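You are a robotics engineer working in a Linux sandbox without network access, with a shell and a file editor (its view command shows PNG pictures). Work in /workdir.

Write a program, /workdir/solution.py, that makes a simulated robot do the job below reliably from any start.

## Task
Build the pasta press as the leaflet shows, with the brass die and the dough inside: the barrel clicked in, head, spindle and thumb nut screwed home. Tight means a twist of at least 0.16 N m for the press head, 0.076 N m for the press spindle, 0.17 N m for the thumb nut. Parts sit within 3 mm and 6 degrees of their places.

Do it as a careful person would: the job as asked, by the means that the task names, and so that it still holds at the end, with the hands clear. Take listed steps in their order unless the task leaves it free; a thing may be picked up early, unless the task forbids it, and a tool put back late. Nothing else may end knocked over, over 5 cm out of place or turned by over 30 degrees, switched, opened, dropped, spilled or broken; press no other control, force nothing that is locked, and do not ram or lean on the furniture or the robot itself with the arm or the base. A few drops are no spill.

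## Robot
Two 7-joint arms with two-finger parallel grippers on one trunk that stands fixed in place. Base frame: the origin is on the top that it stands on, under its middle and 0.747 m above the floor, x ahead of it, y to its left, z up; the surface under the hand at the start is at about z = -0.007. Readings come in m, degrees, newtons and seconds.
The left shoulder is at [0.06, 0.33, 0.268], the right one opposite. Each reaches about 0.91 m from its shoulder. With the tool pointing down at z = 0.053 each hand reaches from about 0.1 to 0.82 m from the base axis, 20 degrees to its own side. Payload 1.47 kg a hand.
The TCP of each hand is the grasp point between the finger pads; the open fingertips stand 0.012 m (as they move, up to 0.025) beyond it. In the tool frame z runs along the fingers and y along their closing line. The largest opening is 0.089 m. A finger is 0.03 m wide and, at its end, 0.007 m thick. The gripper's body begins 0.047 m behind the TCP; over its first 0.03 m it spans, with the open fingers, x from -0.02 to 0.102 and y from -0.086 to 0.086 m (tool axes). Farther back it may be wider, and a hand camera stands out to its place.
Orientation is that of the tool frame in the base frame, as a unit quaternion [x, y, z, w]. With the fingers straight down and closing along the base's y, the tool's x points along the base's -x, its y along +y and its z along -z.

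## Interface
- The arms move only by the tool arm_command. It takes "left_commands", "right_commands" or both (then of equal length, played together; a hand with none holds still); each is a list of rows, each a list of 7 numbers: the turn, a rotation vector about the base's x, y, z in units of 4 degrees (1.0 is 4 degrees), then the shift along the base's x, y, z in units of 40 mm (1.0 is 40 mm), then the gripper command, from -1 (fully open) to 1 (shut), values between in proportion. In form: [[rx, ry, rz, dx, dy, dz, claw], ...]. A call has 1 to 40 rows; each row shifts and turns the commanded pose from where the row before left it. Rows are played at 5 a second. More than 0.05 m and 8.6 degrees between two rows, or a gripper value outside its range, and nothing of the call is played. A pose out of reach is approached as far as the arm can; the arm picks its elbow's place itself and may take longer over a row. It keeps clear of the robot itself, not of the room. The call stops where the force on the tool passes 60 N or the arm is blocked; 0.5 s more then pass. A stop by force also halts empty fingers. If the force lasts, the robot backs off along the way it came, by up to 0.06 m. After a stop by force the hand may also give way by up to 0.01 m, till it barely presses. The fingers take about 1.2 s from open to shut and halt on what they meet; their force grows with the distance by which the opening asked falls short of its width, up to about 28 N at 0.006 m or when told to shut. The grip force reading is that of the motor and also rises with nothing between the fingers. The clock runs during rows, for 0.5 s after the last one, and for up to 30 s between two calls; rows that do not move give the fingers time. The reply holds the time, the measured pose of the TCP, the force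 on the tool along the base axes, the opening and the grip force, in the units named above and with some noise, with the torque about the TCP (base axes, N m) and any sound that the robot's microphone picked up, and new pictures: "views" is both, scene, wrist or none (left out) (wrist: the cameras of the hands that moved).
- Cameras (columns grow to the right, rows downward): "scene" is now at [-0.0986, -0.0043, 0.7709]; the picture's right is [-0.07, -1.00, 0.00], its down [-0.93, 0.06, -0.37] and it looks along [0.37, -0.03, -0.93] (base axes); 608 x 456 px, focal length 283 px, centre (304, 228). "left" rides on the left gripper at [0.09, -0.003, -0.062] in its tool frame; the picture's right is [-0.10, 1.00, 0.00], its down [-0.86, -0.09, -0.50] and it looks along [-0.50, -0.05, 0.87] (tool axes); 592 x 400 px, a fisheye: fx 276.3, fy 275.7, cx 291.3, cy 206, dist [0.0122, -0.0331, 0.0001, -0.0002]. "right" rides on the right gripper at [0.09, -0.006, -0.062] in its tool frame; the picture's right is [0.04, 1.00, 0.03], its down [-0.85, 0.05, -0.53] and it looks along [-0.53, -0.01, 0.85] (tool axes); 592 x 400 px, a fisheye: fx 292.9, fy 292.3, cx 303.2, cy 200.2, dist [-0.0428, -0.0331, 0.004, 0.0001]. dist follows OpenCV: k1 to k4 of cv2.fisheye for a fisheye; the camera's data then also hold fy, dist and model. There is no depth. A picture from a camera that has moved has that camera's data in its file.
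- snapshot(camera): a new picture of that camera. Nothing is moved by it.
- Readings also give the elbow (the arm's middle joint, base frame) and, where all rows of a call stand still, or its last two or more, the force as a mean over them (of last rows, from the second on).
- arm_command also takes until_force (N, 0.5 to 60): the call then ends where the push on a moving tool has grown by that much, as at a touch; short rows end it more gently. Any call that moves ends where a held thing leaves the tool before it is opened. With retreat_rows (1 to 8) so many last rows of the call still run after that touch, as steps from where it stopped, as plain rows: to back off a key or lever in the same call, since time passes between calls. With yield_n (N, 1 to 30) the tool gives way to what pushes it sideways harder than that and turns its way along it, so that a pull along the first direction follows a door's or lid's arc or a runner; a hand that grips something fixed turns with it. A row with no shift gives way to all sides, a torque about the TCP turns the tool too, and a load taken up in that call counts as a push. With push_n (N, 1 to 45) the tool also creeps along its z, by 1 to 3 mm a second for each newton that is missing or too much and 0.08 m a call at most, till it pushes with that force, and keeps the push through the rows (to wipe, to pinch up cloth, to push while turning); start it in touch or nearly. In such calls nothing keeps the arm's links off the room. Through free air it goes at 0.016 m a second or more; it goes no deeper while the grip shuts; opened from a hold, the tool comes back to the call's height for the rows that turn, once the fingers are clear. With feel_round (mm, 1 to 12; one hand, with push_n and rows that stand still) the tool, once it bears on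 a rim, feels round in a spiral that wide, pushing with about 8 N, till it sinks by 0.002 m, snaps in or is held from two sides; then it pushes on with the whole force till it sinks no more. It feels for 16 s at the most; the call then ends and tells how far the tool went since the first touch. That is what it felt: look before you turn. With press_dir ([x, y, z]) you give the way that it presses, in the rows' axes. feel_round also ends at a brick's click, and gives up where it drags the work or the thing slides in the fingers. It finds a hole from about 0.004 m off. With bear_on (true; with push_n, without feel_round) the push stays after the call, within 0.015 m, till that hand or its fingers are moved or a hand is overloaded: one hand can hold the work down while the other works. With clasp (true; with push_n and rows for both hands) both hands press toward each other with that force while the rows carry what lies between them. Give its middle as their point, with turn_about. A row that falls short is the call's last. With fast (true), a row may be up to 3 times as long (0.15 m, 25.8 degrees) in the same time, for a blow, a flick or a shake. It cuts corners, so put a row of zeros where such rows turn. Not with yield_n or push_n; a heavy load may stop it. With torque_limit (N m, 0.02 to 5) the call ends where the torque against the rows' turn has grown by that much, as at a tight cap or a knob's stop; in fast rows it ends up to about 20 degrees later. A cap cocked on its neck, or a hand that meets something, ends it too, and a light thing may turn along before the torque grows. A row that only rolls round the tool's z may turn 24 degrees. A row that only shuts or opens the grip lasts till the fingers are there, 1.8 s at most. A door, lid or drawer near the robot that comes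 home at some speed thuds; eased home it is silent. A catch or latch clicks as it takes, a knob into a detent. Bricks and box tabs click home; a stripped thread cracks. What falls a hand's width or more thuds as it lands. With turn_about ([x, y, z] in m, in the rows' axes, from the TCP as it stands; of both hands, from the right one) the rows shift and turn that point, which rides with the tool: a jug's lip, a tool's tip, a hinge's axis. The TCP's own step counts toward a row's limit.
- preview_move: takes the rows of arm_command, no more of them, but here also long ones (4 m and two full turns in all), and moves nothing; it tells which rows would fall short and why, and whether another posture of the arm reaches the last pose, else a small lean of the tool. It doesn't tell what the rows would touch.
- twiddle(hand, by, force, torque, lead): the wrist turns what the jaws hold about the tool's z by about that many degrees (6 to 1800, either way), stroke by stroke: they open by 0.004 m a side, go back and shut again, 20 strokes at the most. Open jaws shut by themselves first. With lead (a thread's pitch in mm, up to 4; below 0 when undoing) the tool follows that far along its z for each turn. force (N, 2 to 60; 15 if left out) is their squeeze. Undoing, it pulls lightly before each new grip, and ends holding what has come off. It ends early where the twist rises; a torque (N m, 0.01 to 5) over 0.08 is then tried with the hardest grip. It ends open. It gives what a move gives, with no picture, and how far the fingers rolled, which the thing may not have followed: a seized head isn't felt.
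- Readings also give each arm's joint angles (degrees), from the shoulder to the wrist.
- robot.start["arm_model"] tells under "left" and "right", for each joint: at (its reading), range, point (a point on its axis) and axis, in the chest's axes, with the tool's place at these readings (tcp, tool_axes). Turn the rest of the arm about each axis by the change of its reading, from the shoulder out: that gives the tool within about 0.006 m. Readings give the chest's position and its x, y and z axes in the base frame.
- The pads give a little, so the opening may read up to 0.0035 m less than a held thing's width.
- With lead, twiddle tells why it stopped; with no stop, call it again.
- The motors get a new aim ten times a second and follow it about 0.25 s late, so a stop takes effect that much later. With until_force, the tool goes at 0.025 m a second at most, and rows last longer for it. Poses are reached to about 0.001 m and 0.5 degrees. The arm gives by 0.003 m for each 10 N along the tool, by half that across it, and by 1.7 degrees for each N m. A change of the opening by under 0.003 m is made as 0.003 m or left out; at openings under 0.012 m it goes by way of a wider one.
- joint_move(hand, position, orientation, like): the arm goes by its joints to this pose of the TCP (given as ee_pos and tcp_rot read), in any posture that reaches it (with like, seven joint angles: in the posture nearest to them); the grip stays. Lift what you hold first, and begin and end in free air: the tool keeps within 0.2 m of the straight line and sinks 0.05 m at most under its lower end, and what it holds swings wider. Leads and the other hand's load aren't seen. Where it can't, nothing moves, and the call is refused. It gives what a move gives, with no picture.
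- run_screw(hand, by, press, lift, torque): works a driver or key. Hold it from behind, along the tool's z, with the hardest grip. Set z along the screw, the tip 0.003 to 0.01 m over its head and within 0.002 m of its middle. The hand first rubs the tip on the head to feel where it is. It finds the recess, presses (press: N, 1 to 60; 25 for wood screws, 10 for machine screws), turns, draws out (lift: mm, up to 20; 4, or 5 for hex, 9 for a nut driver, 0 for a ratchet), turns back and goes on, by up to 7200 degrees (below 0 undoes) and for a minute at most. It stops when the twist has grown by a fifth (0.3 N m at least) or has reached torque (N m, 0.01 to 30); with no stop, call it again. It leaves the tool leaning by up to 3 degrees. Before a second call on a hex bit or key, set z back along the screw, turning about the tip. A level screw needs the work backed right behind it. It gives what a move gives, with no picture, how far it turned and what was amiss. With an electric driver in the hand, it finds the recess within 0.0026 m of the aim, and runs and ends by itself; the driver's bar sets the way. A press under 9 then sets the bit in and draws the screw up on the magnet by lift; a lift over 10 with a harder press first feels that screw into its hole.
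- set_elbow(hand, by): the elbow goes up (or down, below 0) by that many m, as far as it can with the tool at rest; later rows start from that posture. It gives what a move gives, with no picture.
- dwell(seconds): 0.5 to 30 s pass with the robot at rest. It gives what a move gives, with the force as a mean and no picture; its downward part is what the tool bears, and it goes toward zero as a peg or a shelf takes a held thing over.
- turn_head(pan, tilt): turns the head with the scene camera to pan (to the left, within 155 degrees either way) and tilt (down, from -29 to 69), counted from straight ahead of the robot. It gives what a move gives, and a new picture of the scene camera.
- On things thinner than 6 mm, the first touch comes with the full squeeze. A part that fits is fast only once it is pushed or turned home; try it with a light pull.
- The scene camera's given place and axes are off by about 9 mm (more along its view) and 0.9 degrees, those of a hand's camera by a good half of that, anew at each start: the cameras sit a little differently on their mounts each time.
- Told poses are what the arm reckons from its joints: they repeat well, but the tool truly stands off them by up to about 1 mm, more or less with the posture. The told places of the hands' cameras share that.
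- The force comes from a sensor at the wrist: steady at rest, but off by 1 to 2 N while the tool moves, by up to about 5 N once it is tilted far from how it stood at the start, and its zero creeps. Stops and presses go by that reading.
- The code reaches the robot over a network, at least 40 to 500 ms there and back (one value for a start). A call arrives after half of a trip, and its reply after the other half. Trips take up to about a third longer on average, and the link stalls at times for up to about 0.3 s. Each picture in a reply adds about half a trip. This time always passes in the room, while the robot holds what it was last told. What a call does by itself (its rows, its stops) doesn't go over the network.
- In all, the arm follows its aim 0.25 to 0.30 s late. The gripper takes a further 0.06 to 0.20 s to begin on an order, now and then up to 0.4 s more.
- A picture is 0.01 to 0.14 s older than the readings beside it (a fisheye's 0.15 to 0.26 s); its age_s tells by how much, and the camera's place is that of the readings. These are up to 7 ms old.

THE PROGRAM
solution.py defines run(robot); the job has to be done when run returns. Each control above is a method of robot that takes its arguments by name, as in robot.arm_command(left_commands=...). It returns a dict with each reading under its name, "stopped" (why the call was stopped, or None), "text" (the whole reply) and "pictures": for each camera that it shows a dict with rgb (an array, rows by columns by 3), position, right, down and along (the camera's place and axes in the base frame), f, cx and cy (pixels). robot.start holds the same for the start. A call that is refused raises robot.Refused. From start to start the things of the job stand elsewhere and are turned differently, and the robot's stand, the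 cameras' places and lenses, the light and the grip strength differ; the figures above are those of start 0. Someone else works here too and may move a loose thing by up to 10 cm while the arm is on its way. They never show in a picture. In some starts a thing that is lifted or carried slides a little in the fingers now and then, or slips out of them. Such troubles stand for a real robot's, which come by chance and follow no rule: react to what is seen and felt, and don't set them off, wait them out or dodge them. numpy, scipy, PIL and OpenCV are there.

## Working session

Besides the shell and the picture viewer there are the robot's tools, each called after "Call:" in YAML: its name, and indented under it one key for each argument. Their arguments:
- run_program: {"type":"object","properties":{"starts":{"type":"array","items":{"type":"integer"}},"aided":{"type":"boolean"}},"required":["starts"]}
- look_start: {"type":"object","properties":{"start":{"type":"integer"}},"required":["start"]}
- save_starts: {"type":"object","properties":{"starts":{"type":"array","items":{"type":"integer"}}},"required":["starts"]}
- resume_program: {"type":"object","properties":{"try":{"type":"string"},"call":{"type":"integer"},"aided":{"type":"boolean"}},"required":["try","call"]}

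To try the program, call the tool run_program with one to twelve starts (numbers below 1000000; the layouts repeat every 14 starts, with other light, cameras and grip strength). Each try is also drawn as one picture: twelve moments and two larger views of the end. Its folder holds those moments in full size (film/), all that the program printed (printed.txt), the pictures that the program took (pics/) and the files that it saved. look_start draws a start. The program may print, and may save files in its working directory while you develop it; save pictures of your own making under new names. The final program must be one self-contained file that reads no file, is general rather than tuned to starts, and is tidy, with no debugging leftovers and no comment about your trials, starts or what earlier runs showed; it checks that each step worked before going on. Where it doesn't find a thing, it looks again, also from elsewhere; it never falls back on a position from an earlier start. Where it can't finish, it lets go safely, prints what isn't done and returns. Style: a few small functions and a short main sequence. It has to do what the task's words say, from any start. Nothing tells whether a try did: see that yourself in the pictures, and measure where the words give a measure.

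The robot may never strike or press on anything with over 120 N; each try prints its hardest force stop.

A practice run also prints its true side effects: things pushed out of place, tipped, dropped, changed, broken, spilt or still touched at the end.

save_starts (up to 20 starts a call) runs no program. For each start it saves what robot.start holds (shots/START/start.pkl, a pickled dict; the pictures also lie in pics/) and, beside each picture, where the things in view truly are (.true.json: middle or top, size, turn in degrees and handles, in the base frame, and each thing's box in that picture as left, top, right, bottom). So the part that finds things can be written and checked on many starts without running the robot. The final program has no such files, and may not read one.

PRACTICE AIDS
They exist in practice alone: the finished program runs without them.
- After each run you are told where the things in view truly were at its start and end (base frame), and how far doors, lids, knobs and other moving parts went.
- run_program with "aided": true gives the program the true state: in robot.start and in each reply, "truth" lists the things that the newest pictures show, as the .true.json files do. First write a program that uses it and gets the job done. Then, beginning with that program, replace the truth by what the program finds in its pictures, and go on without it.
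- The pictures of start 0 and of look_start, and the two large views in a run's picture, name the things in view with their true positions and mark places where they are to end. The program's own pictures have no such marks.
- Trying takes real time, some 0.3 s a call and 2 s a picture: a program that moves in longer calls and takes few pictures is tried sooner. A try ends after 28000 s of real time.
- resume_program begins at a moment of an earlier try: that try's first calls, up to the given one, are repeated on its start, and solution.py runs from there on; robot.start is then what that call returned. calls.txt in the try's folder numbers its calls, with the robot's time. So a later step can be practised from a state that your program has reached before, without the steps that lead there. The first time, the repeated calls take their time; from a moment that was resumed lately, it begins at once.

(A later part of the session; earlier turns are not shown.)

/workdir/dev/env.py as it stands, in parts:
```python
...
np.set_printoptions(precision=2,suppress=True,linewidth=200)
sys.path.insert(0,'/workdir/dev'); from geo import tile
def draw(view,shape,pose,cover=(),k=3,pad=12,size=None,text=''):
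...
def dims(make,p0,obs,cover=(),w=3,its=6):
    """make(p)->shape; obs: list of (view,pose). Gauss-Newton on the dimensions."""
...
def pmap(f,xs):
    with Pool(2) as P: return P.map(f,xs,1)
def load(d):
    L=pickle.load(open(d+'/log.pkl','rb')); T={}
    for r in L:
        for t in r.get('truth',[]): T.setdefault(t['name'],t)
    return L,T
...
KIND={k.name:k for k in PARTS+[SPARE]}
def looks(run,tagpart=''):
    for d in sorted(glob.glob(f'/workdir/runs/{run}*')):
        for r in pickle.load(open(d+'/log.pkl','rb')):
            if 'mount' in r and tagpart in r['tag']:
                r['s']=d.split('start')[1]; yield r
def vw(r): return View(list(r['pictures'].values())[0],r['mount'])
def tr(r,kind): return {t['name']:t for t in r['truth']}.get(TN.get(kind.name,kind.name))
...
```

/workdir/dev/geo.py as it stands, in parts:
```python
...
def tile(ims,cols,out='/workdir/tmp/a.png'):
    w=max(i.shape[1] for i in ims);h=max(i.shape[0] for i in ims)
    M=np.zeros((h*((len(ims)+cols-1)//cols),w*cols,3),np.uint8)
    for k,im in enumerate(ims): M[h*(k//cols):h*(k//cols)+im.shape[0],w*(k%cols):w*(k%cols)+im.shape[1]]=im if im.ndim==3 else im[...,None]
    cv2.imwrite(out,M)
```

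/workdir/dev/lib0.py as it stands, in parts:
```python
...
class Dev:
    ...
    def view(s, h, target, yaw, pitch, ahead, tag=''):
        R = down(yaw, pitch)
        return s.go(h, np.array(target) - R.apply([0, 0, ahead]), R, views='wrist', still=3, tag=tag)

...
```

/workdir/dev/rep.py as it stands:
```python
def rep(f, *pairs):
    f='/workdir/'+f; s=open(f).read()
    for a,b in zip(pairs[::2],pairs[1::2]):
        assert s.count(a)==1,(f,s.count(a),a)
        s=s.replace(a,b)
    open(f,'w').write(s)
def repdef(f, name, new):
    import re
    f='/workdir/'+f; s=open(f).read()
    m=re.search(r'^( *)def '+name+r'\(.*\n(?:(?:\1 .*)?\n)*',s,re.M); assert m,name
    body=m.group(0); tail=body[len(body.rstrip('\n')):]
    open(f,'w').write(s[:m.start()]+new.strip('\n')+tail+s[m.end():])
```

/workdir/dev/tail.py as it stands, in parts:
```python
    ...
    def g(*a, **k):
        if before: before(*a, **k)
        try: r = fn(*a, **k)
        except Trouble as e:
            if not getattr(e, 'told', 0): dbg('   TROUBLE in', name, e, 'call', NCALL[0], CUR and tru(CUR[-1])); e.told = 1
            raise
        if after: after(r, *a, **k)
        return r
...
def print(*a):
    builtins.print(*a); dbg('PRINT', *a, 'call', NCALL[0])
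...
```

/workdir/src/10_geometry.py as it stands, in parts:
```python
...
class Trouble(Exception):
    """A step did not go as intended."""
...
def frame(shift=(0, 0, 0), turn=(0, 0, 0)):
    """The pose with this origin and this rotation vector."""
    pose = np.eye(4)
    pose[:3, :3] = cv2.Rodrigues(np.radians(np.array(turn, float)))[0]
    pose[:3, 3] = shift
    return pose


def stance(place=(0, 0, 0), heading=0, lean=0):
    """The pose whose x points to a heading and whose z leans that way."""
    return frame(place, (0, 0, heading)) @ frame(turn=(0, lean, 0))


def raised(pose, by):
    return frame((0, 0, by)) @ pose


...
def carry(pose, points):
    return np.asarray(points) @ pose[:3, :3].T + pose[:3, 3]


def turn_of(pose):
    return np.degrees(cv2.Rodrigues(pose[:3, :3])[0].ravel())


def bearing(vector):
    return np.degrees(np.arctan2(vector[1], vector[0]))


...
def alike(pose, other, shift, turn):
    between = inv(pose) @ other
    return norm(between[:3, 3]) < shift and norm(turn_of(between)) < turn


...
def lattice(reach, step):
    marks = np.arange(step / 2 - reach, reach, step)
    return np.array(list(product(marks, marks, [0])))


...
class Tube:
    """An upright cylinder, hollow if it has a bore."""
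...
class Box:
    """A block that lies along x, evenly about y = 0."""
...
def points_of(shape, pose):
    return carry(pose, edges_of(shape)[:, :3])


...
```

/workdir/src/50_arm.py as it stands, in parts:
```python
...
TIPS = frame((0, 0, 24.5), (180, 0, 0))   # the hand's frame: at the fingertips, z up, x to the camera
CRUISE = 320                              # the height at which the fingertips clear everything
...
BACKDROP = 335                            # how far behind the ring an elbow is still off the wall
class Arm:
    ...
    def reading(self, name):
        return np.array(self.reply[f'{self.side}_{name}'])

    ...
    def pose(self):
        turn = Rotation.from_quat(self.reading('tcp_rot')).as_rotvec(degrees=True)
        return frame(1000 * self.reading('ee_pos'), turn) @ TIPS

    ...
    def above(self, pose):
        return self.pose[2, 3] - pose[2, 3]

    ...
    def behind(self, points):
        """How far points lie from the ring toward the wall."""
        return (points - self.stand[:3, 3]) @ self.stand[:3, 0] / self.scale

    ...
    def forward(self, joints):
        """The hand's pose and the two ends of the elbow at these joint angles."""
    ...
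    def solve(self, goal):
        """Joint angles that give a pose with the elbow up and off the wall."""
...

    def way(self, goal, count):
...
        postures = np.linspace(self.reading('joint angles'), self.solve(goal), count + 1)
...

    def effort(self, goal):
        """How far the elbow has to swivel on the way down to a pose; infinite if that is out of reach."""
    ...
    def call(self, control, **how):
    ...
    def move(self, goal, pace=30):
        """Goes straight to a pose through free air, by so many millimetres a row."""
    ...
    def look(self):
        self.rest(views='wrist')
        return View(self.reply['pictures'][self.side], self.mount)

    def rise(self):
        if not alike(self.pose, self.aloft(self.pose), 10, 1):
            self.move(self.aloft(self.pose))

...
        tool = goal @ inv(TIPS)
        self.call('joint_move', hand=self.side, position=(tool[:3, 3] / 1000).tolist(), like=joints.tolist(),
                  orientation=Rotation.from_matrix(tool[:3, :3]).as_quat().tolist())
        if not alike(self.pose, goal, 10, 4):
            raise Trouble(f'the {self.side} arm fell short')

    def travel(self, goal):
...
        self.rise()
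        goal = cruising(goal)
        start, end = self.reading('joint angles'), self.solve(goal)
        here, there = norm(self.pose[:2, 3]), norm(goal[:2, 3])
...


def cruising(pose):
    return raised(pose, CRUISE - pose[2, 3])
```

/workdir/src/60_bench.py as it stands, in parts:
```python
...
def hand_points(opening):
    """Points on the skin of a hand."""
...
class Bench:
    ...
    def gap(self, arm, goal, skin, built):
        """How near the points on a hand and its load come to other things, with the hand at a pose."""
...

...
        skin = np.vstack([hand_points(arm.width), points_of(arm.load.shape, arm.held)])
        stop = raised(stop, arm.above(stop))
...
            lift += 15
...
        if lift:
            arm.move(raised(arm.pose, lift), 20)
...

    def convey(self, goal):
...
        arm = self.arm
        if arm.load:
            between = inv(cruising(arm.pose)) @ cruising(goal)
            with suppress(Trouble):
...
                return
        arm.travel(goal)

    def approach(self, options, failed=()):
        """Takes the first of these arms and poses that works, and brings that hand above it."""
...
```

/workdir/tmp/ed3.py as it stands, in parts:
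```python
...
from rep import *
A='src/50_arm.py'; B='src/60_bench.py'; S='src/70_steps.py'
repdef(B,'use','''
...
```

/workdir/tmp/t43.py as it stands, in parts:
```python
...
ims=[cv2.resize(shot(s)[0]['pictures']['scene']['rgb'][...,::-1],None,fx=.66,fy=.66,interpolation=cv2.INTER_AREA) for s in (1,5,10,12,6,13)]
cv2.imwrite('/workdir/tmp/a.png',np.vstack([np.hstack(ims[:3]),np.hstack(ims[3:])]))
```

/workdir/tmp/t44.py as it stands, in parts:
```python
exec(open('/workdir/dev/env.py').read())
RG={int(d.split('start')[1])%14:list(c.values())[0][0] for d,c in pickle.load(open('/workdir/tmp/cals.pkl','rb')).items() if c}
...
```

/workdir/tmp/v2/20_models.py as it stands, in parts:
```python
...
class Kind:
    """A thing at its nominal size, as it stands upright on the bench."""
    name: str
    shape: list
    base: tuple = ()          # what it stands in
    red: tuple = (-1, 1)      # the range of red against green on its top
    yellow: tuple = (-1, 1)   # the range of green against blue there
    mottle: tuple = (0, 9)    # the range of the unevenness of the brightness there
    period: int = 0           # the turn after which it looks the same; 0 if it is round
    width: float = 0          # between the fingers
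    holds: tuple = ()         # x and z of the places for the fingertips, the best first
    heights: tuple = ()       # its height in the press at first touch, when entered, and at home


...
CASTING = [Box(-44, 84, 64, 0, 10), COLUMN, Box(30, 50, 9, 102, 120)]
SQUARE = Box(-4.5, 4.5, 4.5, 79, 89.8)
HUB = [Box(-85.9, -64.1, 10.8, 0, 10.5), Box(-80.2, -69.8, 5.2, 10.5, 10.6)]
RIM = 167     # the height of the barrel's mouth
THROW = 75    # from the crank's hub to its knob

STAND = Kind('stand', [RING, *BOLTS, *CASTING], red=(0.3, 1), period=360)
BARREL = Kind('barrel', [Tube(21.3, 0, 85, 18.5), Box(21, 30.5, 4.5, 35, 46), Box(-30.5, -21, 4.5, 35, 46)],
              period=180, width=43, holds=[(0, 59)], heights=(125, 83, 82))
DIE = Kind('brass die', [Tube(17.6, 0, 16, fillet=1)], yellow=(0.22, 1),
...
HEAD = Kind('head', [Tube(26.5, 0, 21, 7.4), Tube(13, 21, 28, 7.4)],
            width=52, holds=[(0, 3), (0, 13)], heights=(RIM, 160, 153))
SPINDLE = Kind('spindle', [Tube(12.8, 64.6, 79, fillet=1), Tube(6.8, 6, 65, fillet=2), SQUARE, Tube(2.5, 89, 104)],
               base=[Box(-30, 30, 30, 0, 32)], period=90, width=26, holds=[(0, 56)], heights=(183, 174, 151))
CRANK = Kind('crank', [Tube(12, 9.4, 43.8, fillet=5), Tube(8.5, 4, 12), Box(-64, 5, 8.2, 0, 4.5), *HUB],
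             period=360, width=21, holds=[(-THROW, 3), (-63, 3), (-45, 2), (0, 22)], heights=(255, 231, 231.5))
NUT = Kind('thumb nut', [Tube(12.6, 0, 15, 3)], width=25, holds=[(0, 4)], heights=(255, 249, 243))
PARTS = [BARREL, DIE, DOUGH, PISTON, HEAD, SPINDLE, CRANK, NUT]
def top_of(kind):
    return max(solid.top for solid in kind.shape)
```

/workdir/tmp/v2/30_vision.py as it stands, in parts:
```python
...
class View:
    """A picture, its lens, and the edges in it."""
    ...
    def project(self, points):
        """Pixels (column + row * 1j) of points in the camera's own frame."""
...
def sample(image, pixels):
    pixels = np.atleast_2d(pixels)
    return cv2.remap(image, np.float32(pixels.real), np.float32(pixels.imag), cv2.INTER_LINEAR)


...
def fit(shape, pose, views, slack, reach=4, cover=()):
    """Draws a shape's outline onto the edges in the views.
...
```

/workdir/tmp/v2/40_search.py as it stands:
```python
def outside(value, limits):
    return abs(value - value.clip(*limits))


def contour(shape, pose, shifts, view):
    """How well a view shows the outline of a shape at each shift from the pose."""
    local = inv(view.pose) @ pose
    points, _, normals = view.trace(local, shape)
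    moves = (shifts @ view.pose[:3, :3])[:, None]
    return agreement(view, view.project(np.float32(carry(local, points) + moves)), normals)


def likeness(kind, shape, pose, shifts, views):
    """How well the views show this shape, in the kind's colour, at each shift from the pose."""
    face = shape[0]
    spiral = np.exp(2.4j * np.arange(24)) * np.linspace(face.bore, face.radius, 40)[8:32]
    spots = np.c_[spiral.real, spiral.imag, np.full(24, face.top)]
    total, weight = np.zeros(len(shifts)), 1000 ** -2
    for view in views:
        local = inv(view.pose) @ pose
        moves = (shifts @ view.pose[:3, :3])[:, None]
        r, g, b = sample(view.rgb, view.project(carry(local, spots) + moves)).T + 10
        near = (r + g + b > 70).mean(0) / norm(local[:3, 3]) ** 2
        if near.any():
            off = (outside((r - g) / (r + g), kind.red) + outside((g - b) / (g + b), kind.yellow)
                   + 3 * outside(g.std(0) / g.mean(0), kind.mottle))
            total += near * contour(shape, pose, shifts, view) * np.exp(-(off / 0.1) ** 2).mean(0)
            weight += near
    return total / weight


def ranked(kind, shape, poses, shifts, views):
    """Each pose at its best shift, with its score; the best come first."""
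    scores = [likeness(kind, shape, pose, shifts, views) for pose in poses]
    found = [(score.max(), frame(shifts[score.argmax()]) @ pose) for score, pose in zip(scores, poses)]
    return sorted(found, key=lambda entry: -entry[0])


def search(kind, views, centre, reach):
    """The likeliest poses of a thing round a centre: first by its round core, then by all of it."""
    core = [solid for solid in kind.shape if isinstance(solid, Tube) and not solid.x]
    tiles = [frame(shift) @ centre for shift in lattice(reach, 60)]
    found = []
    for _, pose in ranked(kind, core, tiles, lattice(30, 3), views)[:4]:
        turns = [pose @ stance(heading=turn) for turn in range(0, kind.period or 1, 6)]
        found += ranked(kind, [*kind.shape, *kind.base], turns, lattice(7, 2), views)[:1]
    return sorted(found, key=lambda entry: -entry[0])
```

```bash
cd /workdir && cat > tmp/ed4.py <<'E'
import sys; sys.path.insert(0,'/workdir/dev')
from rep import *
A='src/50_arm.py'; B='src/60_bench.py'; S='src/70_steps.py'
repdef(A,'way','''
    def way(self, goal, count):
        """So many poses that the hand passes on a swing to a goal, and whether the elbow keeps off the wall."""
        postures = np.linspace(self.reading('joint angles'), self.solve(goal), count + 1)
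        hands, elbows = zip(*map(self.forward, postures[1:]))
        return hands, self.behind(np.vstack(elbows)).max() < BACKDROP + 20
''')
repdef(A,'travel','''
    def travel(self, goal):
        """Rises and swings to above a pose: stretched out past the wall, and not rolling the wrist beside the mast."""
        self.rise()
        goal = cruising(goal)
        start, end = self.reading('joint angles'), self.solve(goal)
        here, there = norm(self.pose[:2, 3]), norm(goal[:2, 3])
        if not self.way(goal, 8)[1]:
            self.swing(np.array([(start[0] + end[0]) / 2, 25, (start[2] + end[2]) / 2, 58, 0, 97, end[6]]))
        elif min(here, there) < 175:
            self.swing(np.r_[start[:6], end[6]] if here > there else np.r_[end[:6], start[6]])
        self.swing(end)
''')
repdef(A,'swing','''
    def swing(self, joints):
        goal, _ = self.forward(joints)
        tool = goal @ inv(TIPS)
        self.call('joint_move', hand=self.side, position=(tool[:3, 3] / 1000).tolist(), like=joints.tolist(),
                  orientation=Rotation.from_matrix(tool[:3, :3]).as_quat().tolist())
        if not alike(self.pose, goal, 10, 4):
            raise Trouble(f'the {self.side} arm fell short')
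''')
repdef(B,'convey','''
    def hop(self, stop):
        """Swings the hand with its part to above a near pose, after rising as far as the things on the way ask."""
        arm, lift = self.arm, 0
        skin = np.vstack([hand_points(arm.width), points_of(arm.load.shape, arm.held)])
        stop = raised(stop, arm.above(stop))
        way, safe = arm.way(stop, 4)
        while lift < CRUISE and any(self.gap(arm, raised(pose, lift), skin, self.built) < 15 for pose in way):
            lift += 15
        if not safe or stop[2, 3] + lift > CRUISE + 30:
            raise Trouble('there is no low way')
        if lift:
            arm.move(raised(arm.pose, lift), 20)
        arm.swing(arm.solve(raised(stop, lift)))

    def convey(self, goal):
        """Brings the hand above a pose. A part is carried low, where it would not fall far."""
        arm = self.arm
        if arm.load:
            between = inv(cruising(arm.pose)) @ cruising(goal)
            with suppress(Trouble):
                for stop in arm.way(goal, 1 + int(norm([*between[:3, 3], *turn_of(between)]) / 50))[0]:
                    self.hop(stop)
                return
        arm.travel(goal)
''')
E
python3 tmp/ed4.py
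cat > tmp/t46.py <<'E'
exec(open('/workdir/dev/env.py').read())
def cases():
    for d in sorted(glob.glob('/workdir/runs/032*')):
        L=pickle.load(open(d+'/log.pkl','rb')); sv=[r for r in L if r.get('phase')=='survey']
        if not sv: continue
        cal=sv[-1]['cal']; side=list(sv[-1]['pictures'])[0]
        for k in PARTS:
            sk=[r for r in L if r.get('phase')=='seek' and r['cur']==k.name]; cl=[r for r in L if r.get('phase')=='close' and r['cur']==k.name]
            t=[tr(r,k) for r in sk+cl if tr(r,k)]
            if t and t[-1]['centre'][2]>-.1:
                yield dict(s=d[-3:],kind=k.name,t=t[-1],stand=sk[0]['stand'],places=sv[-1]['places'],survey=[(r['pictures'][side],cal[side][1]) for r in sv if side in r['pictures']],
                   seek=[(list(r['pictures'].values())[0],r['mount']) for r in sk],close=[(list(r['pictures'].values())[0],r['mount']) for r in cl])
C=list(cases()); pickle.dump(C,open('/workdir/tmp/drops.pkl','wb'))
ims=[]
for c in C:
    if c['t']['tilt'] and c['close']:
        v=View(*c['close'][len(c['close'])//2]); p=v.project(carry(inv(v.pose),1e3*np.array(c['t']['centre'])))
        R=int(v.lens['f']*(70 if c['kind'] in('barrel','spindle') else 40)/norm(v.pose[:3,3]-1e3*np.array(c['t']['centre'])))
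        im=cv2.resize(cv2.getRectSubPix(v.lens['rgb'][...,::-1].copy(),(2*R,2*R),(p.real,p.imag)),(200,200),interpolation=cv2.INTER_CUBIC)[::-1,::-1].copy()
        cv2.putText(im,'%s %s %d'%(c['s'],c['kind'],c['t']['tilt']),(2,12),0,.45,(0,255,255),1); ims.append(im)
ims+=[ims[0]*0]*(-len(ims)%6)
cv2.imwrite('/workdir/tmp/a.png',np.vstack([np.hstack(ims[i:i+6]) for i in range(0,len(ims),6)]))
E
python3 tmp/t46.py
```

```text
(no output)
```

View /workdir/tmp/a.png

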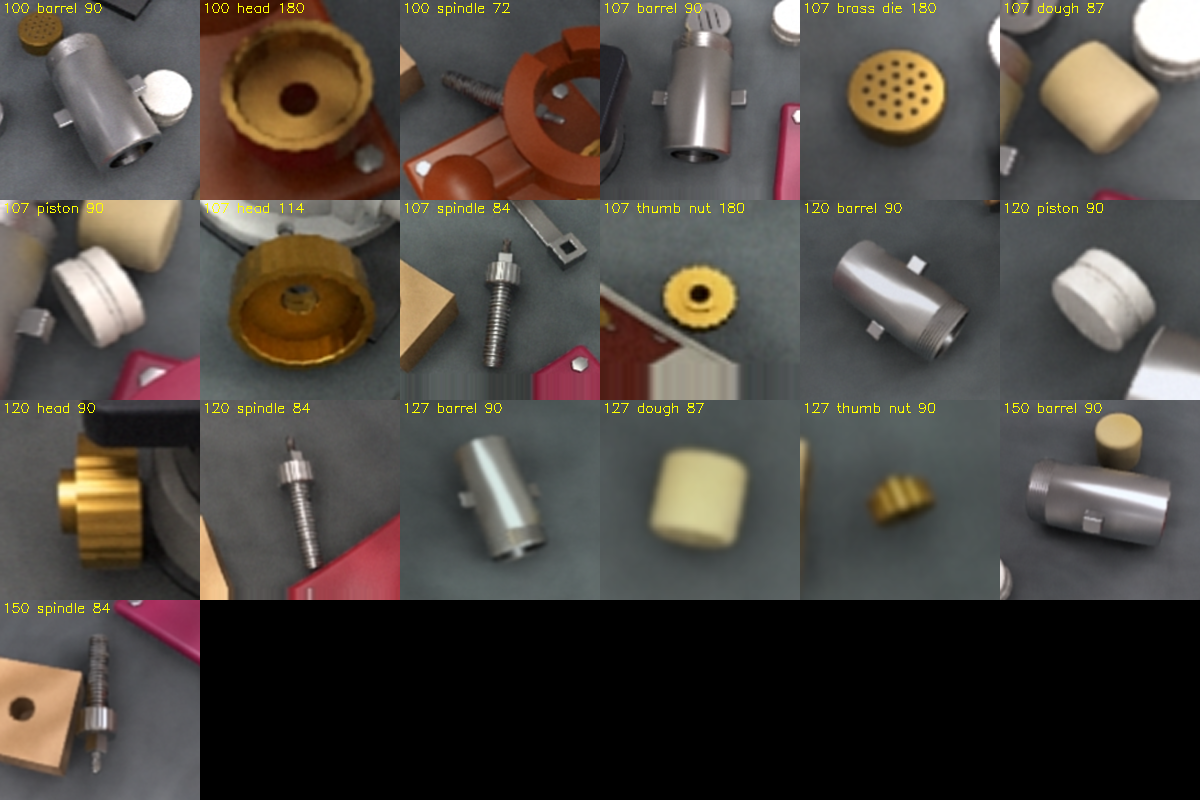

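```bash
cd /workdir && cat > tmp/ed5.py <<'E'
import sys; sys.path.insert(0,'/workdir/dev')
from rep import *
M='src/20_models.py'
rep(M,"    width: float = 0 ","    tilts: tuple = (0, 90)    # how it may lie after a fall\n    width: float = 0 ",
"""BARREL = Kind('barrel', [Tube(21.3, 0, 85, 18.5), Box(21, 30.5, 4.5, 35, 46), Box(-30.5, -21, 4.5, 35, 46)],
              period=180, width""","""BARREL = Kind('barrel', [Tube(20.3, 71, 85, 18.5), Tube(21.5, 0, 73, 14.4), *LUGS],
              period=180, tilts=(0, 90, 180), width""",
"SQUARE = Box","LUGS = [Box(21, 30.5, 4.5, 35, 46), Box(-30.5, -21, 4.5, 35, 46)]\nSQUARE = Box",
"            width=52,","            tilts=(0, 90, 180), width=52,",
"period=90, width=26, holds","period=90, tilts=(0, 84),\n               width=26, holds",
"[Tube(12.6, 0, 15, 3)], width=25,","[Tube(12.6, 3, 15, 3), Tube(6, 0, 4)],\n           tilts=(0, 90, 180), width=25,")
E
python3 tmp/ed5.py; cat > tmp/t47.py <<'E'
exec(open('/workdir/dev/env.py').read())
C=pickle.load(open('/workdir/tmp/drops.pkl','rb'))
def resting(shape, heading, tilt, roll=0):
    pose = stance(heading=heading, lean=tilt) @ stance(heading=roll)
    return frame((*-carry(pose, (0, 0, (min(s.foot for s in shape) + max(s.top for s in shape)) / 2))[:2], -points_of(shape, pose)[:, 2].min())) @ pose
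def one(c):
    k=KIND[c['kind']]; V=[View(*v) for v in c['close']]; st=c['stand']; t0=time.time()
    p=carry(inv(st),1e3*np.array(c['t']['centre'])); ctr=st@frame((p[0]+3,p[1]-4,0))
    out=[]
    for tilt in k.tilts:
        side=tilt%180
        poses=[ctr@resting(k.shape,h,tilt,r) for h in range(0,360 if side else k.period or 1,10) for r in (range(0,k.period or 1,30) if side else [0])]
        R=ranked(k,k.shape,poses,np.vstack([lattice(12,2),lattice(12,2)+(0,0,10)]),V)
        for sc,P in [R[0]]+[r for r in R if r[1][:3,2]@R[0][1][:3,2]<0][:1]:
            Q,_,q=fit(k.shape,P,V,(3,3,1,5*bool(side),5*bool(side),5),3)
            out.append((likeness(k,k.shape,Q,np.zeros((1,3)),V)[0],tilt,sc,q,np.mean([contour(k.shape,Q,np.zeros((1,3)),v)[0] for v in V]),Q))
    out.sort(key=lambda e:-e[4])
    Q=out[0][-1]
    return '%s %s T%d n%d: '%(c['s'],k.name,c['t']['tilt'],len(V))+' | '.join('t%d %.2f>%.2f q%.2f c%.2f'%(o[1],o[2],o[0],o[3],o[4]) for o in out)+' %ds'%(time.time()-t0),Q
if __name__=='__main__':
    C=[c for c in C if c['close']]; R=pmap(one,C); ims=[]
    for c,(t,Q) in sorted(zip(C,R),key=lambda e:e[0]['kind']):
        print(t); c['pose']=Q
        if c['t']['tilt']: ims.append(draw(View(*c['close'][len(c['close'])//2]),KIND[c['kind']].shape,Q,size=210,text=c['s']))
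    pickle.dump(C,open('/workdir/tmp/drops2.pkl','wb')); tile(ims)
E
grep -n "def tile" -A8 dev/geo.py | head -12; OMP_NUM_THREADS=1 python3 tmp/t47.py
```

```text
35:def tile(ims,cols,out='/workdir/tmp/a.png'):
36-    w=max(i.shape[1] for i in ims);h=max(i.shape[0] for i in ims)
37-    M=np.zeros((h*((len(ims)+cols-1)//cols),w*cols,3),np.uint8)
38-    for k,im in enumerate(ims): M[h*(k//cols):h*(k//cols)+im.shape[0],w*(k%cols):w*(k%cols)+im.shape[1]]=im if im.ndim==3 else im[...,None]
39-    cv2.imwrite(out,M)
100 barrel T90 n3: t90 0.34>0.49 q0.54 c0.49 | t90 0.23>0.27 q0.39 c0.28 | t0 0.09>0.09 q0.22 c0.10 | t180 0.10>0.08 q0.22 c0.08 3s
107 barrel T90 n3: t90 0.36>0.43 q0.51 c0.44 | t90 0.24>0.23 q0.41 c0.24 | t180 0.12>0.09 q0.25 c0.09 | t0 0.09>0.08 q0.24 c0.08 3s
120 barrel T90 n3: t90 0.33>0.49 q0.51 c0.50 | t90 0.26>0.29 q0.41 c0.29 | t180 0.13>0.12 q0.20 c0.13 | t0 0.10>0.12 q0.20 c0.12 3s
127 barrel T90 n3: t90 0.33>0.33 q0.46 c0.35 | t90 0.23>0.23 q0.44 c0.23 | t180 0.10>0.08 q0.29 c0.08 | t0 0.08>0.07 q0.27 c0.07 4s
150 barrel T90 n3: t90 0.34>0.49 q0.53 c0.49 | t90 0.27>0.27 q0.42 c0.28 | t0 0.12>0.12 q0.22 c0.12 | t180 0.11>0.09 q0.23 c0.09 3s
107 brass die T180 n3: t0 0.66>0.67 q0.82 c0.92 | t90 0.25>0.22 q0.34 c0.25 | t90 0.23>0.23 q0.37 c0.25 0s
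127 brass die T0 n3: t0 0.90>0.91 q0.85 c0.94 | t90 0.33>0.33 q0.43 c0.35 | t90 0.35>0.30 q0.39 c0.30 0s
100 dough T0 n3: t0 0.78>0.86 q0.72 c0.89 | t90 0.20>0.14 q0.27 c0.27 | t90 0.27>0.25 q0.25 c0.25 0s
107 dough T87 n3: t90 0.43>0.14 q0.39 c0.54 | t0 0.43>0.43 q0.36 c0.49 | t90 0.31>0.31 q0.27 c0.34 0s
120 dough T0 n3: t0 0.90>0.90 q0.82 c0.95 | t90 0.25>0.09 q0.33 c0.44 | t90 0.30>0.28 q0.34 c0.40 0s
127 dough T87 n3: t90 0.54>0.30 q0.60 c0.81 | t90 0.56>0.27 q0.65 c0.79 | t0 0.65>0.65 q0.50 c0.73 0s
150 dough T0 n3: t0 0.81>0.85 q0.69 c0.87 | t90 0.26>0.30 q0.30 c0.38 | t90 0.19>0.12 q0.24 c0.22 0s
100 head T180 n3: t180 0.39>0.42 q0.49 c0.43 | t0 0.27>0.27 q0.31 c0.28 | t90 0.24>0.23 q0.36 c0.23 | t90 0.19>0.16 q0.33 c0.17 0s
107 head T114 n1: t180 0.41>0.42 q0.39 c0.44 | t90 0.32>0.36 q0.40 c0.37 | t0 0.34>0.35 q0.37 c0.37 | t90 0.29>0.28 q0.40 c0.29 0s
120 head T90 n3: t90 0.24>0.33 q0.49 c0.34 | t90 0.23>0.26 q0.39 c0.26 | t180 0.18>0.18 q0.24 c0.18 | t0 0.17>0.16 q0.26 c0.16 0s
150 head T0 n3: t0 0.67>0.67 q0.71 c0.69 | t180 0.64>0.65 q0.64 c0.67 | t90 0.26>0.26 q0.30 c0.27 | t90 0.23>0.23 q0.29 c0.23 0s
100 piston T0 n3: t0 0.77>0.80 q0.79 c0.85 | t90 0.28>0.30 q0.37 c0.34 | t90 0.26>0.27 q0.39 c0.28 0s
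107 piston T90 n3: t90 0.20>0.16 q0.84 c0.79 | t0 0.00>0.00 q0.35 c0.31 | t90 0.11>0.08 q0.36 c0.14 0s
120 piston T90 n3: t90 0.17>0.16 q0.83 c0.84 | t90 0.19>0.25 q0.84 c0.84 | t0 0.00>0.00 q0.31 c0.34 0s
100 spindle T72 n3: t84 0.18>0.16 q0.30 c0.15 | t84 0.12>0.10 q0.22 c0.10 | t0 0.09>0.09 q0.22 c0.09 1s
107 spindle T84 n3: t84 0.32>0.34 q0.48 c0.35 | t84 0.10>0.09 q0.22 c0.09 | t0 0.05>0.06 q0.19 c0.06 1s
120 spindle T84 n3: t84 0.33>0.33 q0.44 c0.35 | t84 0.11>0.08 q0.31 c0.08 | t0 0.06>0.06 q0.20 c0.06 1s
150 spindle T84 n2: t84 0.28>0.29 q0.44 c0.32 | t84 0.14>0.15 q0.26 c0.16 | t0 0.13>0.14 q0.28 c0.14 0s
107 thumb nut T180 n3: t0 0.77>0.78 q0.80 c0.82 | t180 0.73>0.74 q0.55 c0.77 | t90 0.27>0.28 q0.57 c0.30 | t90 0.37>0.24 q0.54 c0.25 0s
127 thumb nut T90 n3: t180 0.52>0.52 q0.41 c0.55 | t90 0.37>0.37 q0.51 c0.39 | t90 0.45>0.30 q0.45 c0.32 | t0 0.43>0.30 q0.40 c0.31 0sTraceback (most recent call last):
  File "/workdir/tmp/t47.py", line 25, in <module>
    pickle.dump(C,open('/workdir/tmp/drops2.pkl','wb')); tile(ims)
                                                         ~~~~^^^^^
TypeError: tile() missing 1 required positional argument: 'cols'
```

```bash
cd /workdir && cat > tmp/t48.py <<'E'
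exec(open('/workdir/dev/env.py').read())
C=pickle.load(open('/workdir/tmp/drops2.pkl','rb'))
S={}
for r in looks('031','sight'):
    if 'seen' in r and r['cur'] in('barrel','thumb nut') and r['s'] not in('111','115','120','100'): S.setdefault(r['cur'],[]).append((vw(r),r['seen']))
mkb=lambda p:[Tube(p[0],p[2]-2,p[1],p[3]),Tube(p[4],0,p[2],p[5]),Box(21,p[6],p[7],p[8],p[9]),Box(-p[6],-21,p[7],p[8],p[9])]
p=[20.3,85,73,18.5,21.5,14.4,30.5,4.5,35,46]
B=[c for c in C if c['kind']=='barrel']
for it in range(3):
    obs=[]
    for c in B:
        V=[View(*v) for v in c['close']]; c['pose']=fit(mkb(p),c['pose'],V,(3,3,1,5,5,5),2)[0]; obs+=[(v,c['pose']) for v in V]
    p=dims(mkb,p,obs*2+S['barrel'],its=3); print(p)
mkn=lambda p:[Tube(p[0],p[1],p[2],p[3]),Tube(p[4],0,p[1]+1)]
N=[c for c in C if c['kind']=='thumb nut']; c=N[0]; V=[View(*v) for v in c['close']]
q=[12.6,3,15,3,6]
P=c['pose']@frame((0,0,15),(180,0,0))
for it in range(3):
    P=fit(mkn(q),P,V,(3,3,0.01),3)[0]
    obs=[(v,fit(mkn(q),s,[v],(1,1,0.01),1)[0]) for v,s in S['thumb nut']]
    q=dims(mkn,q,[(v,P) for v in V]*3+obs,its=3); print(q)
ims=[draw(View(*c['close'][1]),mkb(p),c['pose'],size=230) for c in B[::2]]+[draw(*S['barrel'][0][:1],mkb(p),S['barrel'][0][1],size=230)]
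ims+=[draw(V[1],mkn(q),P,size=230)]+[draw(v,mkn(q),s,size=230) for v,s in obs[1:3]]
ims+=[draw(View(*v),NUT.shape,N[1]['pose'],size=230) for v in N[1]['close']]
tile(ims,5)
E
OMP_NUM_THREADS=1 python3 tmp/t48.py
```

```text
[20.7616 84.9166 72.1308 18.4684 21.5129 15.0864 30.4277  4.3869 35.5007 45.7515]
[20.9817 84.9053 72.2716 18.4677 21.5353 15.2308 30.3959  4.3812 35.474  45.73  ]
[21.0497 84.8961 72.3915 18.4599 21.5496 15.3329 30.3956  4.385  35.4642 45.712 ]
[12.6383  3.9614 14.9825  3.0873  3.0638]
[12.6432  3.9741 14.971   3.0917  3.0197]
[12.6448  3.9625 14.962   3.0865  3.0267]
```

View /workdir/tmp/a.png

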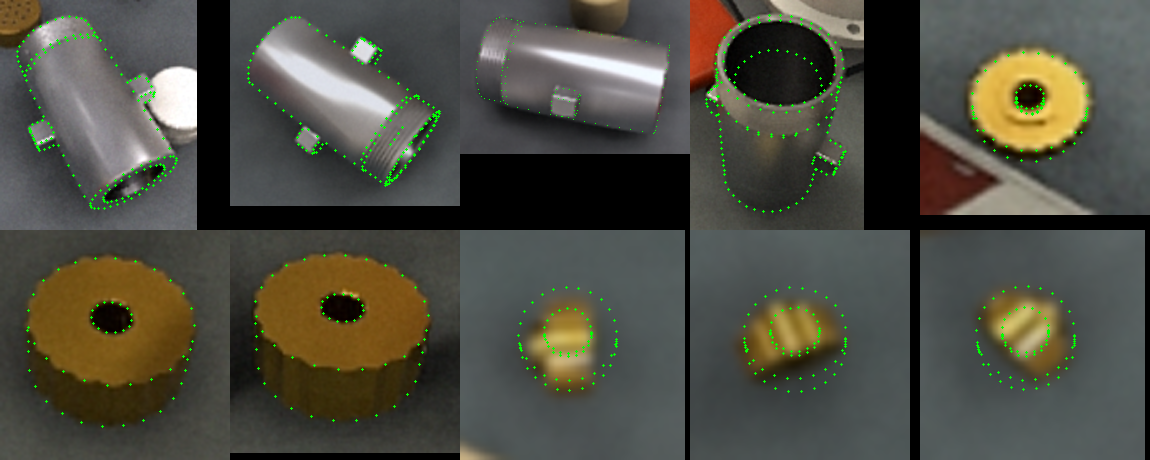

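```bash
cd /workdir && cat > tmp/ed6.py <<'E'
import sys; sys.path.insert(0,'/workdir/dev')
from rep import *
M='src/20_models.py'; F='src/40_search.py'
rep(M,"[Tube(20.3, 71, 85, 18.5), Tube(21.5, 0, 73, 14.4), *LUGS]","[Tube(21.1, 70, 85, 18.5), Tube(21.5, 0, 72.4), Tube(14.5, -0.1, 4), *LUGS]",
"[Box(21, 30.5, 4.5, 35, 46), Box(-30.5, -21, 4.5, 35, 46)]","[Box(21, 30.4, 4.4, 35.5, 45.7), Box(-30.4, -21, 4.4, 35.5, 45.7)]",
"[Tube(12.6, 3, 15, 3), Tube(6, 0, 4)]","[Tube(12.6, 4, 15, 3.1), Tube(5.8, 0, 4, 3.1)]")
rep(F,"+ 3 * outside(g.std(0)","+ 3 * abs(pose[2, 2]) * outside(g.std(0)")
repdef(F,'ranked','''
def ranked(kind, shape, poses, shifts, views):
    """Each pose at its best shift, with its score; the best come first."""
    scores = [likeness(kind, shape, pose, shifts, views) for pose in poses]
    return best_first((score.max(), frame(shifts[score.argmax()]) @ pose) for score, pose in zip(scores, poses))


def best_first(entries):
    return sorted(entries, key=lambda entry: -entry[0])


def rests(kind, tilt, step):
    """A part that lies at a tilt with its middle over the origin: on its side, at headings so many degrees apart."""
    middle = top_of(kind) / 2
    pose = stance(lean=tilt) @ frame((0, 0, -middle))
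    if tilt % 180:
        height = -points_of(kind.shape, pose)[:, 2].min()
        return [stance((0, 0, height), heading) @ pose for heading in range(0, 360, step)]
    return [raised(pose, middle)]
''')
repdef(F,'search','''
def search(kind, views, centre, reach, tilt=0):
    """The likeliest poses of a thing round a centre: first by its round core, then by all of it."""
    core = [solid for solid in kind.shape if isinstance(solid, Tube) and not solid.x]
    tiles = [frame(shift) @ centre @ rest for shift, rest in product(lattice(reach, 60), rests(kind, tilt, 24))]
    found = []
    for _, pose in ranked(kind, core, tiles, lattice(30, 3), views)[:60 if tilt else 4]:
        turns = [pose @ stance(heading=turn) for turn in range(0, kind.period or 1, 30 if tilt else 6)]
        found += ranked(kind, kind.shape if tilt else [*kind.shape, *kind.base], turns, lattice(7, 2), views)[:1]
    return best_first(found)
''')
E
python3 tmp/ed6.py; cat > tmp/t49.py <<'E'
exec(open('/workdir/dev/env.py').read())
C=pickle.load(open('/workdir/tmp/drops.pkl','rb'))
def one(c):
    k=KIND[c['kind']]; V=[View(*v) for v in c['seek']]; F=[View(*v) for v in c['survey']]; st=c['stand']; t0=time.time()
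    T=c['t']['tilt']; tilt=min(k.tilts,key=lambda t:abs(t-(T if 180 in k.tilts else T%180)))
    ctr=1e3*np.array(c['t']['centre']); out=[]
    for sc,P in search(k,V,st,390,tilt):
        out.append((sc,likeness(k,k.shape,P,lattice(3,2),F).max(),norm((carry(P,(0,0,top_of(k)/2))-ctr)[:2])))
    o=np.array(out); ok=o[:,2]<18; d=o[:,0]-o[:,1]
    f=lambda x:'%.2f vs %.2f'%(x[ok].max(initial=-1),x[~ok&(o[:,2]>35)].max(initial=-1))
    return '%s %s T%d: raw %s rank %s diff %s err %d  %ds'%(k.name,c['s'],T,f(o[:,0]),np.flatnonzero(ok)[:1],f(d),o[d.argmax(),2],time.time()-t0)
if __name__=='__main__':
    for t in sorted(pmap(one,C)): print(t)
E
OMP_NUM_THREADS=1 python3 tmp/t49.py
```

```text
barrel 100 T90: raw 0.25 vs 0.29 rank [2] diff 0.22 vs 0.17 err 6  56s
barrel 107 T90: raw 0.30 vs 0.32 rank [1] diff 0.29 vs 0.26 err 1  59s
barrel 120 T90: raw 0.39 vs 0.36 rank [0] diff 0.39 vs 0.16 err 6  57s
barrel 127 T90: raw 0.26 vs 0.36 rank [30] diff 0.25 vs 0.25 err 29  59s
barrel 150 T90: raw 0.21 vs 0.33 rank [46] diff 0.19 vs 0.20 err 36  59s
brass die 107 T180: raw 0.80 vs 0.47 rank [0] diff 0.80 vs 0.37 err 2  1s
brass die 127 T0: raw 0.78 vs 0.51 rank [0] diff 0.78 vs 0.09 err 1  1s
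dough 100 T0: raw 0.81 vs 0.16 rank [0] diff 0.81 vs 0.05 err 2  1s
dough 107 T87: raw 0.69 vs 0.55 rank [0] diff 0.68 vs 0.39 err 1  25s
dough 120 T0: raw 0.79 vs 0.14 rank [0] diff 0.78 vs 0.05 err 2  1s
dough 127 T87: raw 0.78 vs 0.56 rank [0] diff 0.78 vs 0.46 err 1  25s
dough 150 T0: raw 0.76 vs 0.14 rank [0] diff 0.10 vs 0.06 err 2  1s
head 100 T180: raw 0.37 vs 0.29 rank [0] diff 0.30 vs 0.36 err 416  3s
head 107 T114: raw 0.27 vs 0.31 rank [13] diff 0.25 vs 0.29 err 358  42s
head 120 T90: raw 0.31 vs 0.35 rank [3] diff 0.25 vs 0.27 err 222  40s
head 150 T0: raw 0.72 vs 0.32 rank [0] diff 0.71 vs 0.33 err 1  3s
piston 100 T0: raw 0.70 vs 0.25 rank [0] diff -0.12 vs 0.08 err 265  1s
piston 107 T90: raw 0.72 vs 0.44 rank [0] diff 0.72 vs 0.33 err 0  24s
piston 120 T90: raw 0.75 vs 0.42 rank [0] diff 0.75 vs 0.31 err 2  23s
spindle 100 T72: raw 0.16 vs 0.23 rank [17] diff 0.16 vs 0.19 err 308  41s
spindle 107 T84: raw -1.00 vs 0.26 rank [] diff -1.00 vs 0.16 err 200  42s
spindle 120 T84: raw 0.24 vs 0.27 rank [3] diff 0.23 vs 0.27 err 354  43s
spindle 150 T84: raw 0.26 vs 0.33 rank [2] diff 0.20 vs 0.14 err 2  43s
thumb nut 100 T0: raw 0.74 vs 0.44 rank [0] diff 0.08 vs 0.06 err 1  2s
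thumb nut 107 T180: raw 0.61 vs 0.53 rank [0] diff 0.61 vs 0.16 err 1  2s
thumb nut 120 T0: raw -1.00 vs 0.47 rank [] diff -1.00 vs 0.06 err 553  2s
thumb nut 127 T90: raw 0.36 vs 0.41 rank [18] diff 0.36 vs 0.15 err 4  36s
```

```bash
cd /workdir && cat > tmp/ed7.py <<'E'
import sys; sys.path.insert(0,'/workdir/dev')
from rep import *
M='src/20_models.py'; F='src/40_search.py'; B='src/60_bench.py'
repdef(F,'rests','''
def rests(kind, tilt):
    """The poses of a part that lies at a tilt, with its middle over the origin."""
    middle = top_of(kind) / 2
    pose = stance(lean=tilt) @ frame((0, 0, -middle))
    if tilt % 180:
        height = -points_of(kind.shape, pose @ stance(heading=90))[:, 2].min()
        return [stance((0, 0, height), heading) @ pose for heading in range(0, 360, 10)]
    return [raised(pose, middle)]
''')
repdef(F,'search','''
def search(kind, views, centre, reach, tilt=0):
    """The likeliest poses of a thing round a centre: first by its round core, then by all of it."""
    core = [solid for solid in kind.shape if isinstance(solid, Tube) and not solid.x]
    tiles = [frame(shift) @ centre @ rest for shift, rest in product(lattice(reach, 60), rests(kind, tilt))]
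    found = []
    for _, pose in ranked(kind, core, tiles, lattice(30, 3), views)[:4]:
        turns = [pose @ stance(heading=turn) for turn in range(0, kind.period or 1, 6)]
        found += ranked(kind, kind.shape if tilt else [*kind.shape, *kind.base], turns, lattice(7, 2), views)[:1]
    return best_first(found)


def identify(kind, views, centre):
    """The pose in which a part stands or lies near a centre, with how well it fits."""
    found = []
    for tilt in kind.tilts:
        free = 5 * bool(tilt % 180)
        sightings = chain(*(search(kind, views, raised(centre, level), 30, tilt) for level in LEVELS))
        for _, pose in best_first(sightings)[:4]:
            pose, _, quality = fit(kind.shape, pose, views, (3, 3, 1, free, free, 5), 3)
            found.append(((2 * quality + likeness(kind, kind.shape, pose, np.zeros((1, 3)), views)[0]) / 3, pose))
    return best_first(found)[0]


def changes(views, former, stand):
    """The places on the bench where the views differ most from those that were taken from there before."""
    grid, change = lattice(450, 5), np.zeros((180, 180))
    for pair in product(views, former):
        if alike(pair[0].pose, pair[1].pose, 10, 5):
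            now, then = (sample(view.rgb, view.project(carry(inv(view.pose) @ raised(stand, 12), grid))) for view in pair)
            change = np.maximum(change, norm(np.log((now + 30) / (then + 30)), axis=2).reshape(change.shape))
    change = cv2.GaussianBlur(change.clip(0.15, 0.5), None, 2.5).ravel()
    for _ in range(20):
        place = grid[change.argmax()]
        change[norm(grid - place, axis=1) < 45] = 0
        yield stand @ frame(place)
''')
rep(M,"THROW = 75 ","LEVELS = (0, 10, -6)   # a part's height on the bench, on the stand's plate, and the spindle's out of its block\nTHROW = 75 ")
E
python3 tmp/ed7.py; cat > tmp/t50.py <<'E'
exec(open('/workdir/dev/env.py').read())
C=pickle.load(open('/workdir/tmp/drops.pkl','rb'))
ORD=['thumb nut']+[k.name for k in PARTS[:-1]]
def one(c):
    k=KIND[c['kind']]; V=[View(*v) for v in c['seek']]; st=c['stand']; t0=time.time()
    ctr=1e3*np.array(c['t']['centre']); T=c['t']['tilt']; txt='%s %s T%d: '%(k.name,c['s'],T)
    prev=sorted([p for p in C if p['s']==c['s'] and ORD.index(p['kind'])<ORD.index(c['kind']) and p['seek'][0][0]['f']==c['seek'][0][0]['f']],key=lambda p:ORD.index(p['kind']))
    if prev:
        out=[]
        for ce in changes(V,[View(*v) for v in prev[0]['seek']],st):
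            sc,P=best_first(search(k,V,ce,30,t)[0] for t in k.tilts)[0]
            out.append((sc,norm((ce[:3,3]-ctr)[:2]),norm((carry(P,(0,0,top_of(k)/2))-ctr)[:2])))
        o=np.array(out); i=o[:,1].argmin()
        txt+='peak %d off %d sc %.2f err %d vs %.2f %ds'%(i,o[i,1],o[i,0],o[i,2],o[o[:,2]>40,0].max(),time.time()-t0)
    if c['close']:
        t0=time.time(); p=carry(inv(st),ctr); sc,P=identify(k,[View(*v) for v in c['close']],st@frame((p[0]+8,p[1]-5,0)))
        txt+=' | id %.2f tilt %d yaw %d/%d err %s %ds'%(sc,np.degrees(np.arccos((P[2,2]/norm(P[:3,2])).clip(-1,1))),bearing(P[:,0]),c['t']['yaw'],(carry(P,(0,0,55 if k is SPINDLE else top_of(k)/2))-ctr).round(1),time.time()-t0)
    return txt
if __name__=='__main__':
    for t in sorted(pmap(one,C)): print(t)
E
OMP_NUM_THREADS=1 python3 tmp/t50.py
```

```text
barrel 100 T90: peak 5 off 27 sc 0.36 err 2 vs 0.20 66s | id 0.51 tilt 90 yaw -120/-121 err [ 0.4 -1.1 -0.2] 7s
barrel 107 T90:  | id 0.49 tilt 90 yaw -173/-174 err [-0.4  1.  -0.1] 7s
barrel 120 T90:  | id 0.50 tilt 89 yaw 107/-72 err [ 0.7 -0.3  0.5] 7s
barrel 127 T90: peak 1 off 18 sc 0.36 err 0 vs 0.21 70s | id 0.38 tilt 94 yaw 92/-95 err [-1.9 -8.8 -4. ] 7s
barrel 150 T90:  | id 0.50 tilt 91 yaw -30/-29 err [ 1.   0.2 -0.8] 7s
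brass die 107 T180: peak 1 off 3 sc 0.80 err 1 vs 0.22 6s | id 0.77 tilt 0 yaw 0/150 err [-0.8  0.7 -0.4] 0s
brass die 127 T0: peak 4 off 2 sc 0.78 err 0 vs 0.04 6s | id 0.87 tilt 0 yaw 132/-64 err [-0.3 -0.  -0.5] 0s
dough 100 T0: peak 5 off 28 sc 0.80 err 2 vs 0.22 7s | id 0.80 tilt 0 yaw -3/-85 err [ 0.4 -1.4  0.5] 0s
dough 107 T87: peak 0 off 6 sc 0.75 err 0 vs 0.58 7s | id 0.80 tilt 86 yaw 152/-115 err [-0.4  0.5  0.6] 0s
dough 120 T0: peak 1 off 4 sc 0.79 err 2 vs 0.36 7s | id 0.86 tilt 0 yaw -6/-91 err [ 0.5 -0.6  1.1] 0s
dough 127 T87: peak 2 off 1 sc 0.78 err 0 vs 0.54 7s | id 0.91 tilt 85 yaw 171/83 err [-0.1 -0.2  0.8] 0s
dough 150 T0: peak 1 off 163 sc 0.06 err 162 vs 0.20 7s | id 0.77 tilt 0 yaw 133/32 err [ 0.4  0.4 -0.5] 0s
head 100 T180:  | id 0.46 tilt 180 yaw 176/-10 err [ 0.6 -0.3 -0.2] 1s
head 107 T114: peak 3 off 2 sc 0.30 err 7 vs 0.31 14s | id 0.41 tilt 89 yaw -48/-48 err [-1.7  1.8  0.6] 0s
head 120 T90: peak 1 off 13 sc 0.34 err 7 vs 0.30 13s | id 0.44 tilt 90 yaw -179/91 err [ 0.2  0.6 -0.8] 1s
head 150 T0: peak 0 off 5 sc 0.74 err 3 vs 0.31 14s | id 0.70 tilt 0 yaw 133/8 err [2. 0. 1.] 1s
piston 100 T0: peak 13 off 22 sc 0.72 err 2 vs 0.29 7s | id 0.79 tilt 0 yaw -3/-96 err [ 0.7 -0.3  0.9] 0s
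piston 107 T90: peak 7 off 20 sc 0.72 err 0 vs 0.36 6s | id 0.82 tilt 90 yaw -131/-39 err [-1.4  0.4  0.1] 0s
piston 120 T90: peak 3 off 8 sc 0.74 err 1 vs 0.33 6s | id 0.83 tilt 90 yaw 91/1 err [1.3 0.2 0.6] 0s
spindle 100 T72: peak 1 off 15 sc 0.17 err 6 vs 0.31 23s | id 0.28 tilt 83 yaw -122/-159 err [ 32.2  13.9 -15.2] 2s
spindle 107 T84: peak 7 off 3 sc 0.25 err 4 vs 0.19 29s | id 0.43 tilt 83 yaw -140/-39 err [-0.1  0.8  0.1] 2s
spindle 120 T84: peak 10 off 10 sc 0.30 err 6 vs 0.28 29s | id 0.39 tilt 83 yaw -50/-40 err [-4.9  1.8  0. ] 2s
spindle 150 T84: peak 1 off 4 sc 0.28 err 3 vs 0.18 29s | id 0.38 tilt 83 yaw 164/-16 err [4.8 0.7 0.3] 1s
thumb nut 100 T0: 
thumb nut 107 T180:  | id 0.68 tilt 0 yaw 0/16 err [0.2 0.3 0.2] 1s
thumb nut 120 T0: 
thumb nut 127 T90:  | id 0.54 tilt 91 yaw -137/133 err [ 0.  -1.1 -1.6] 1s
```

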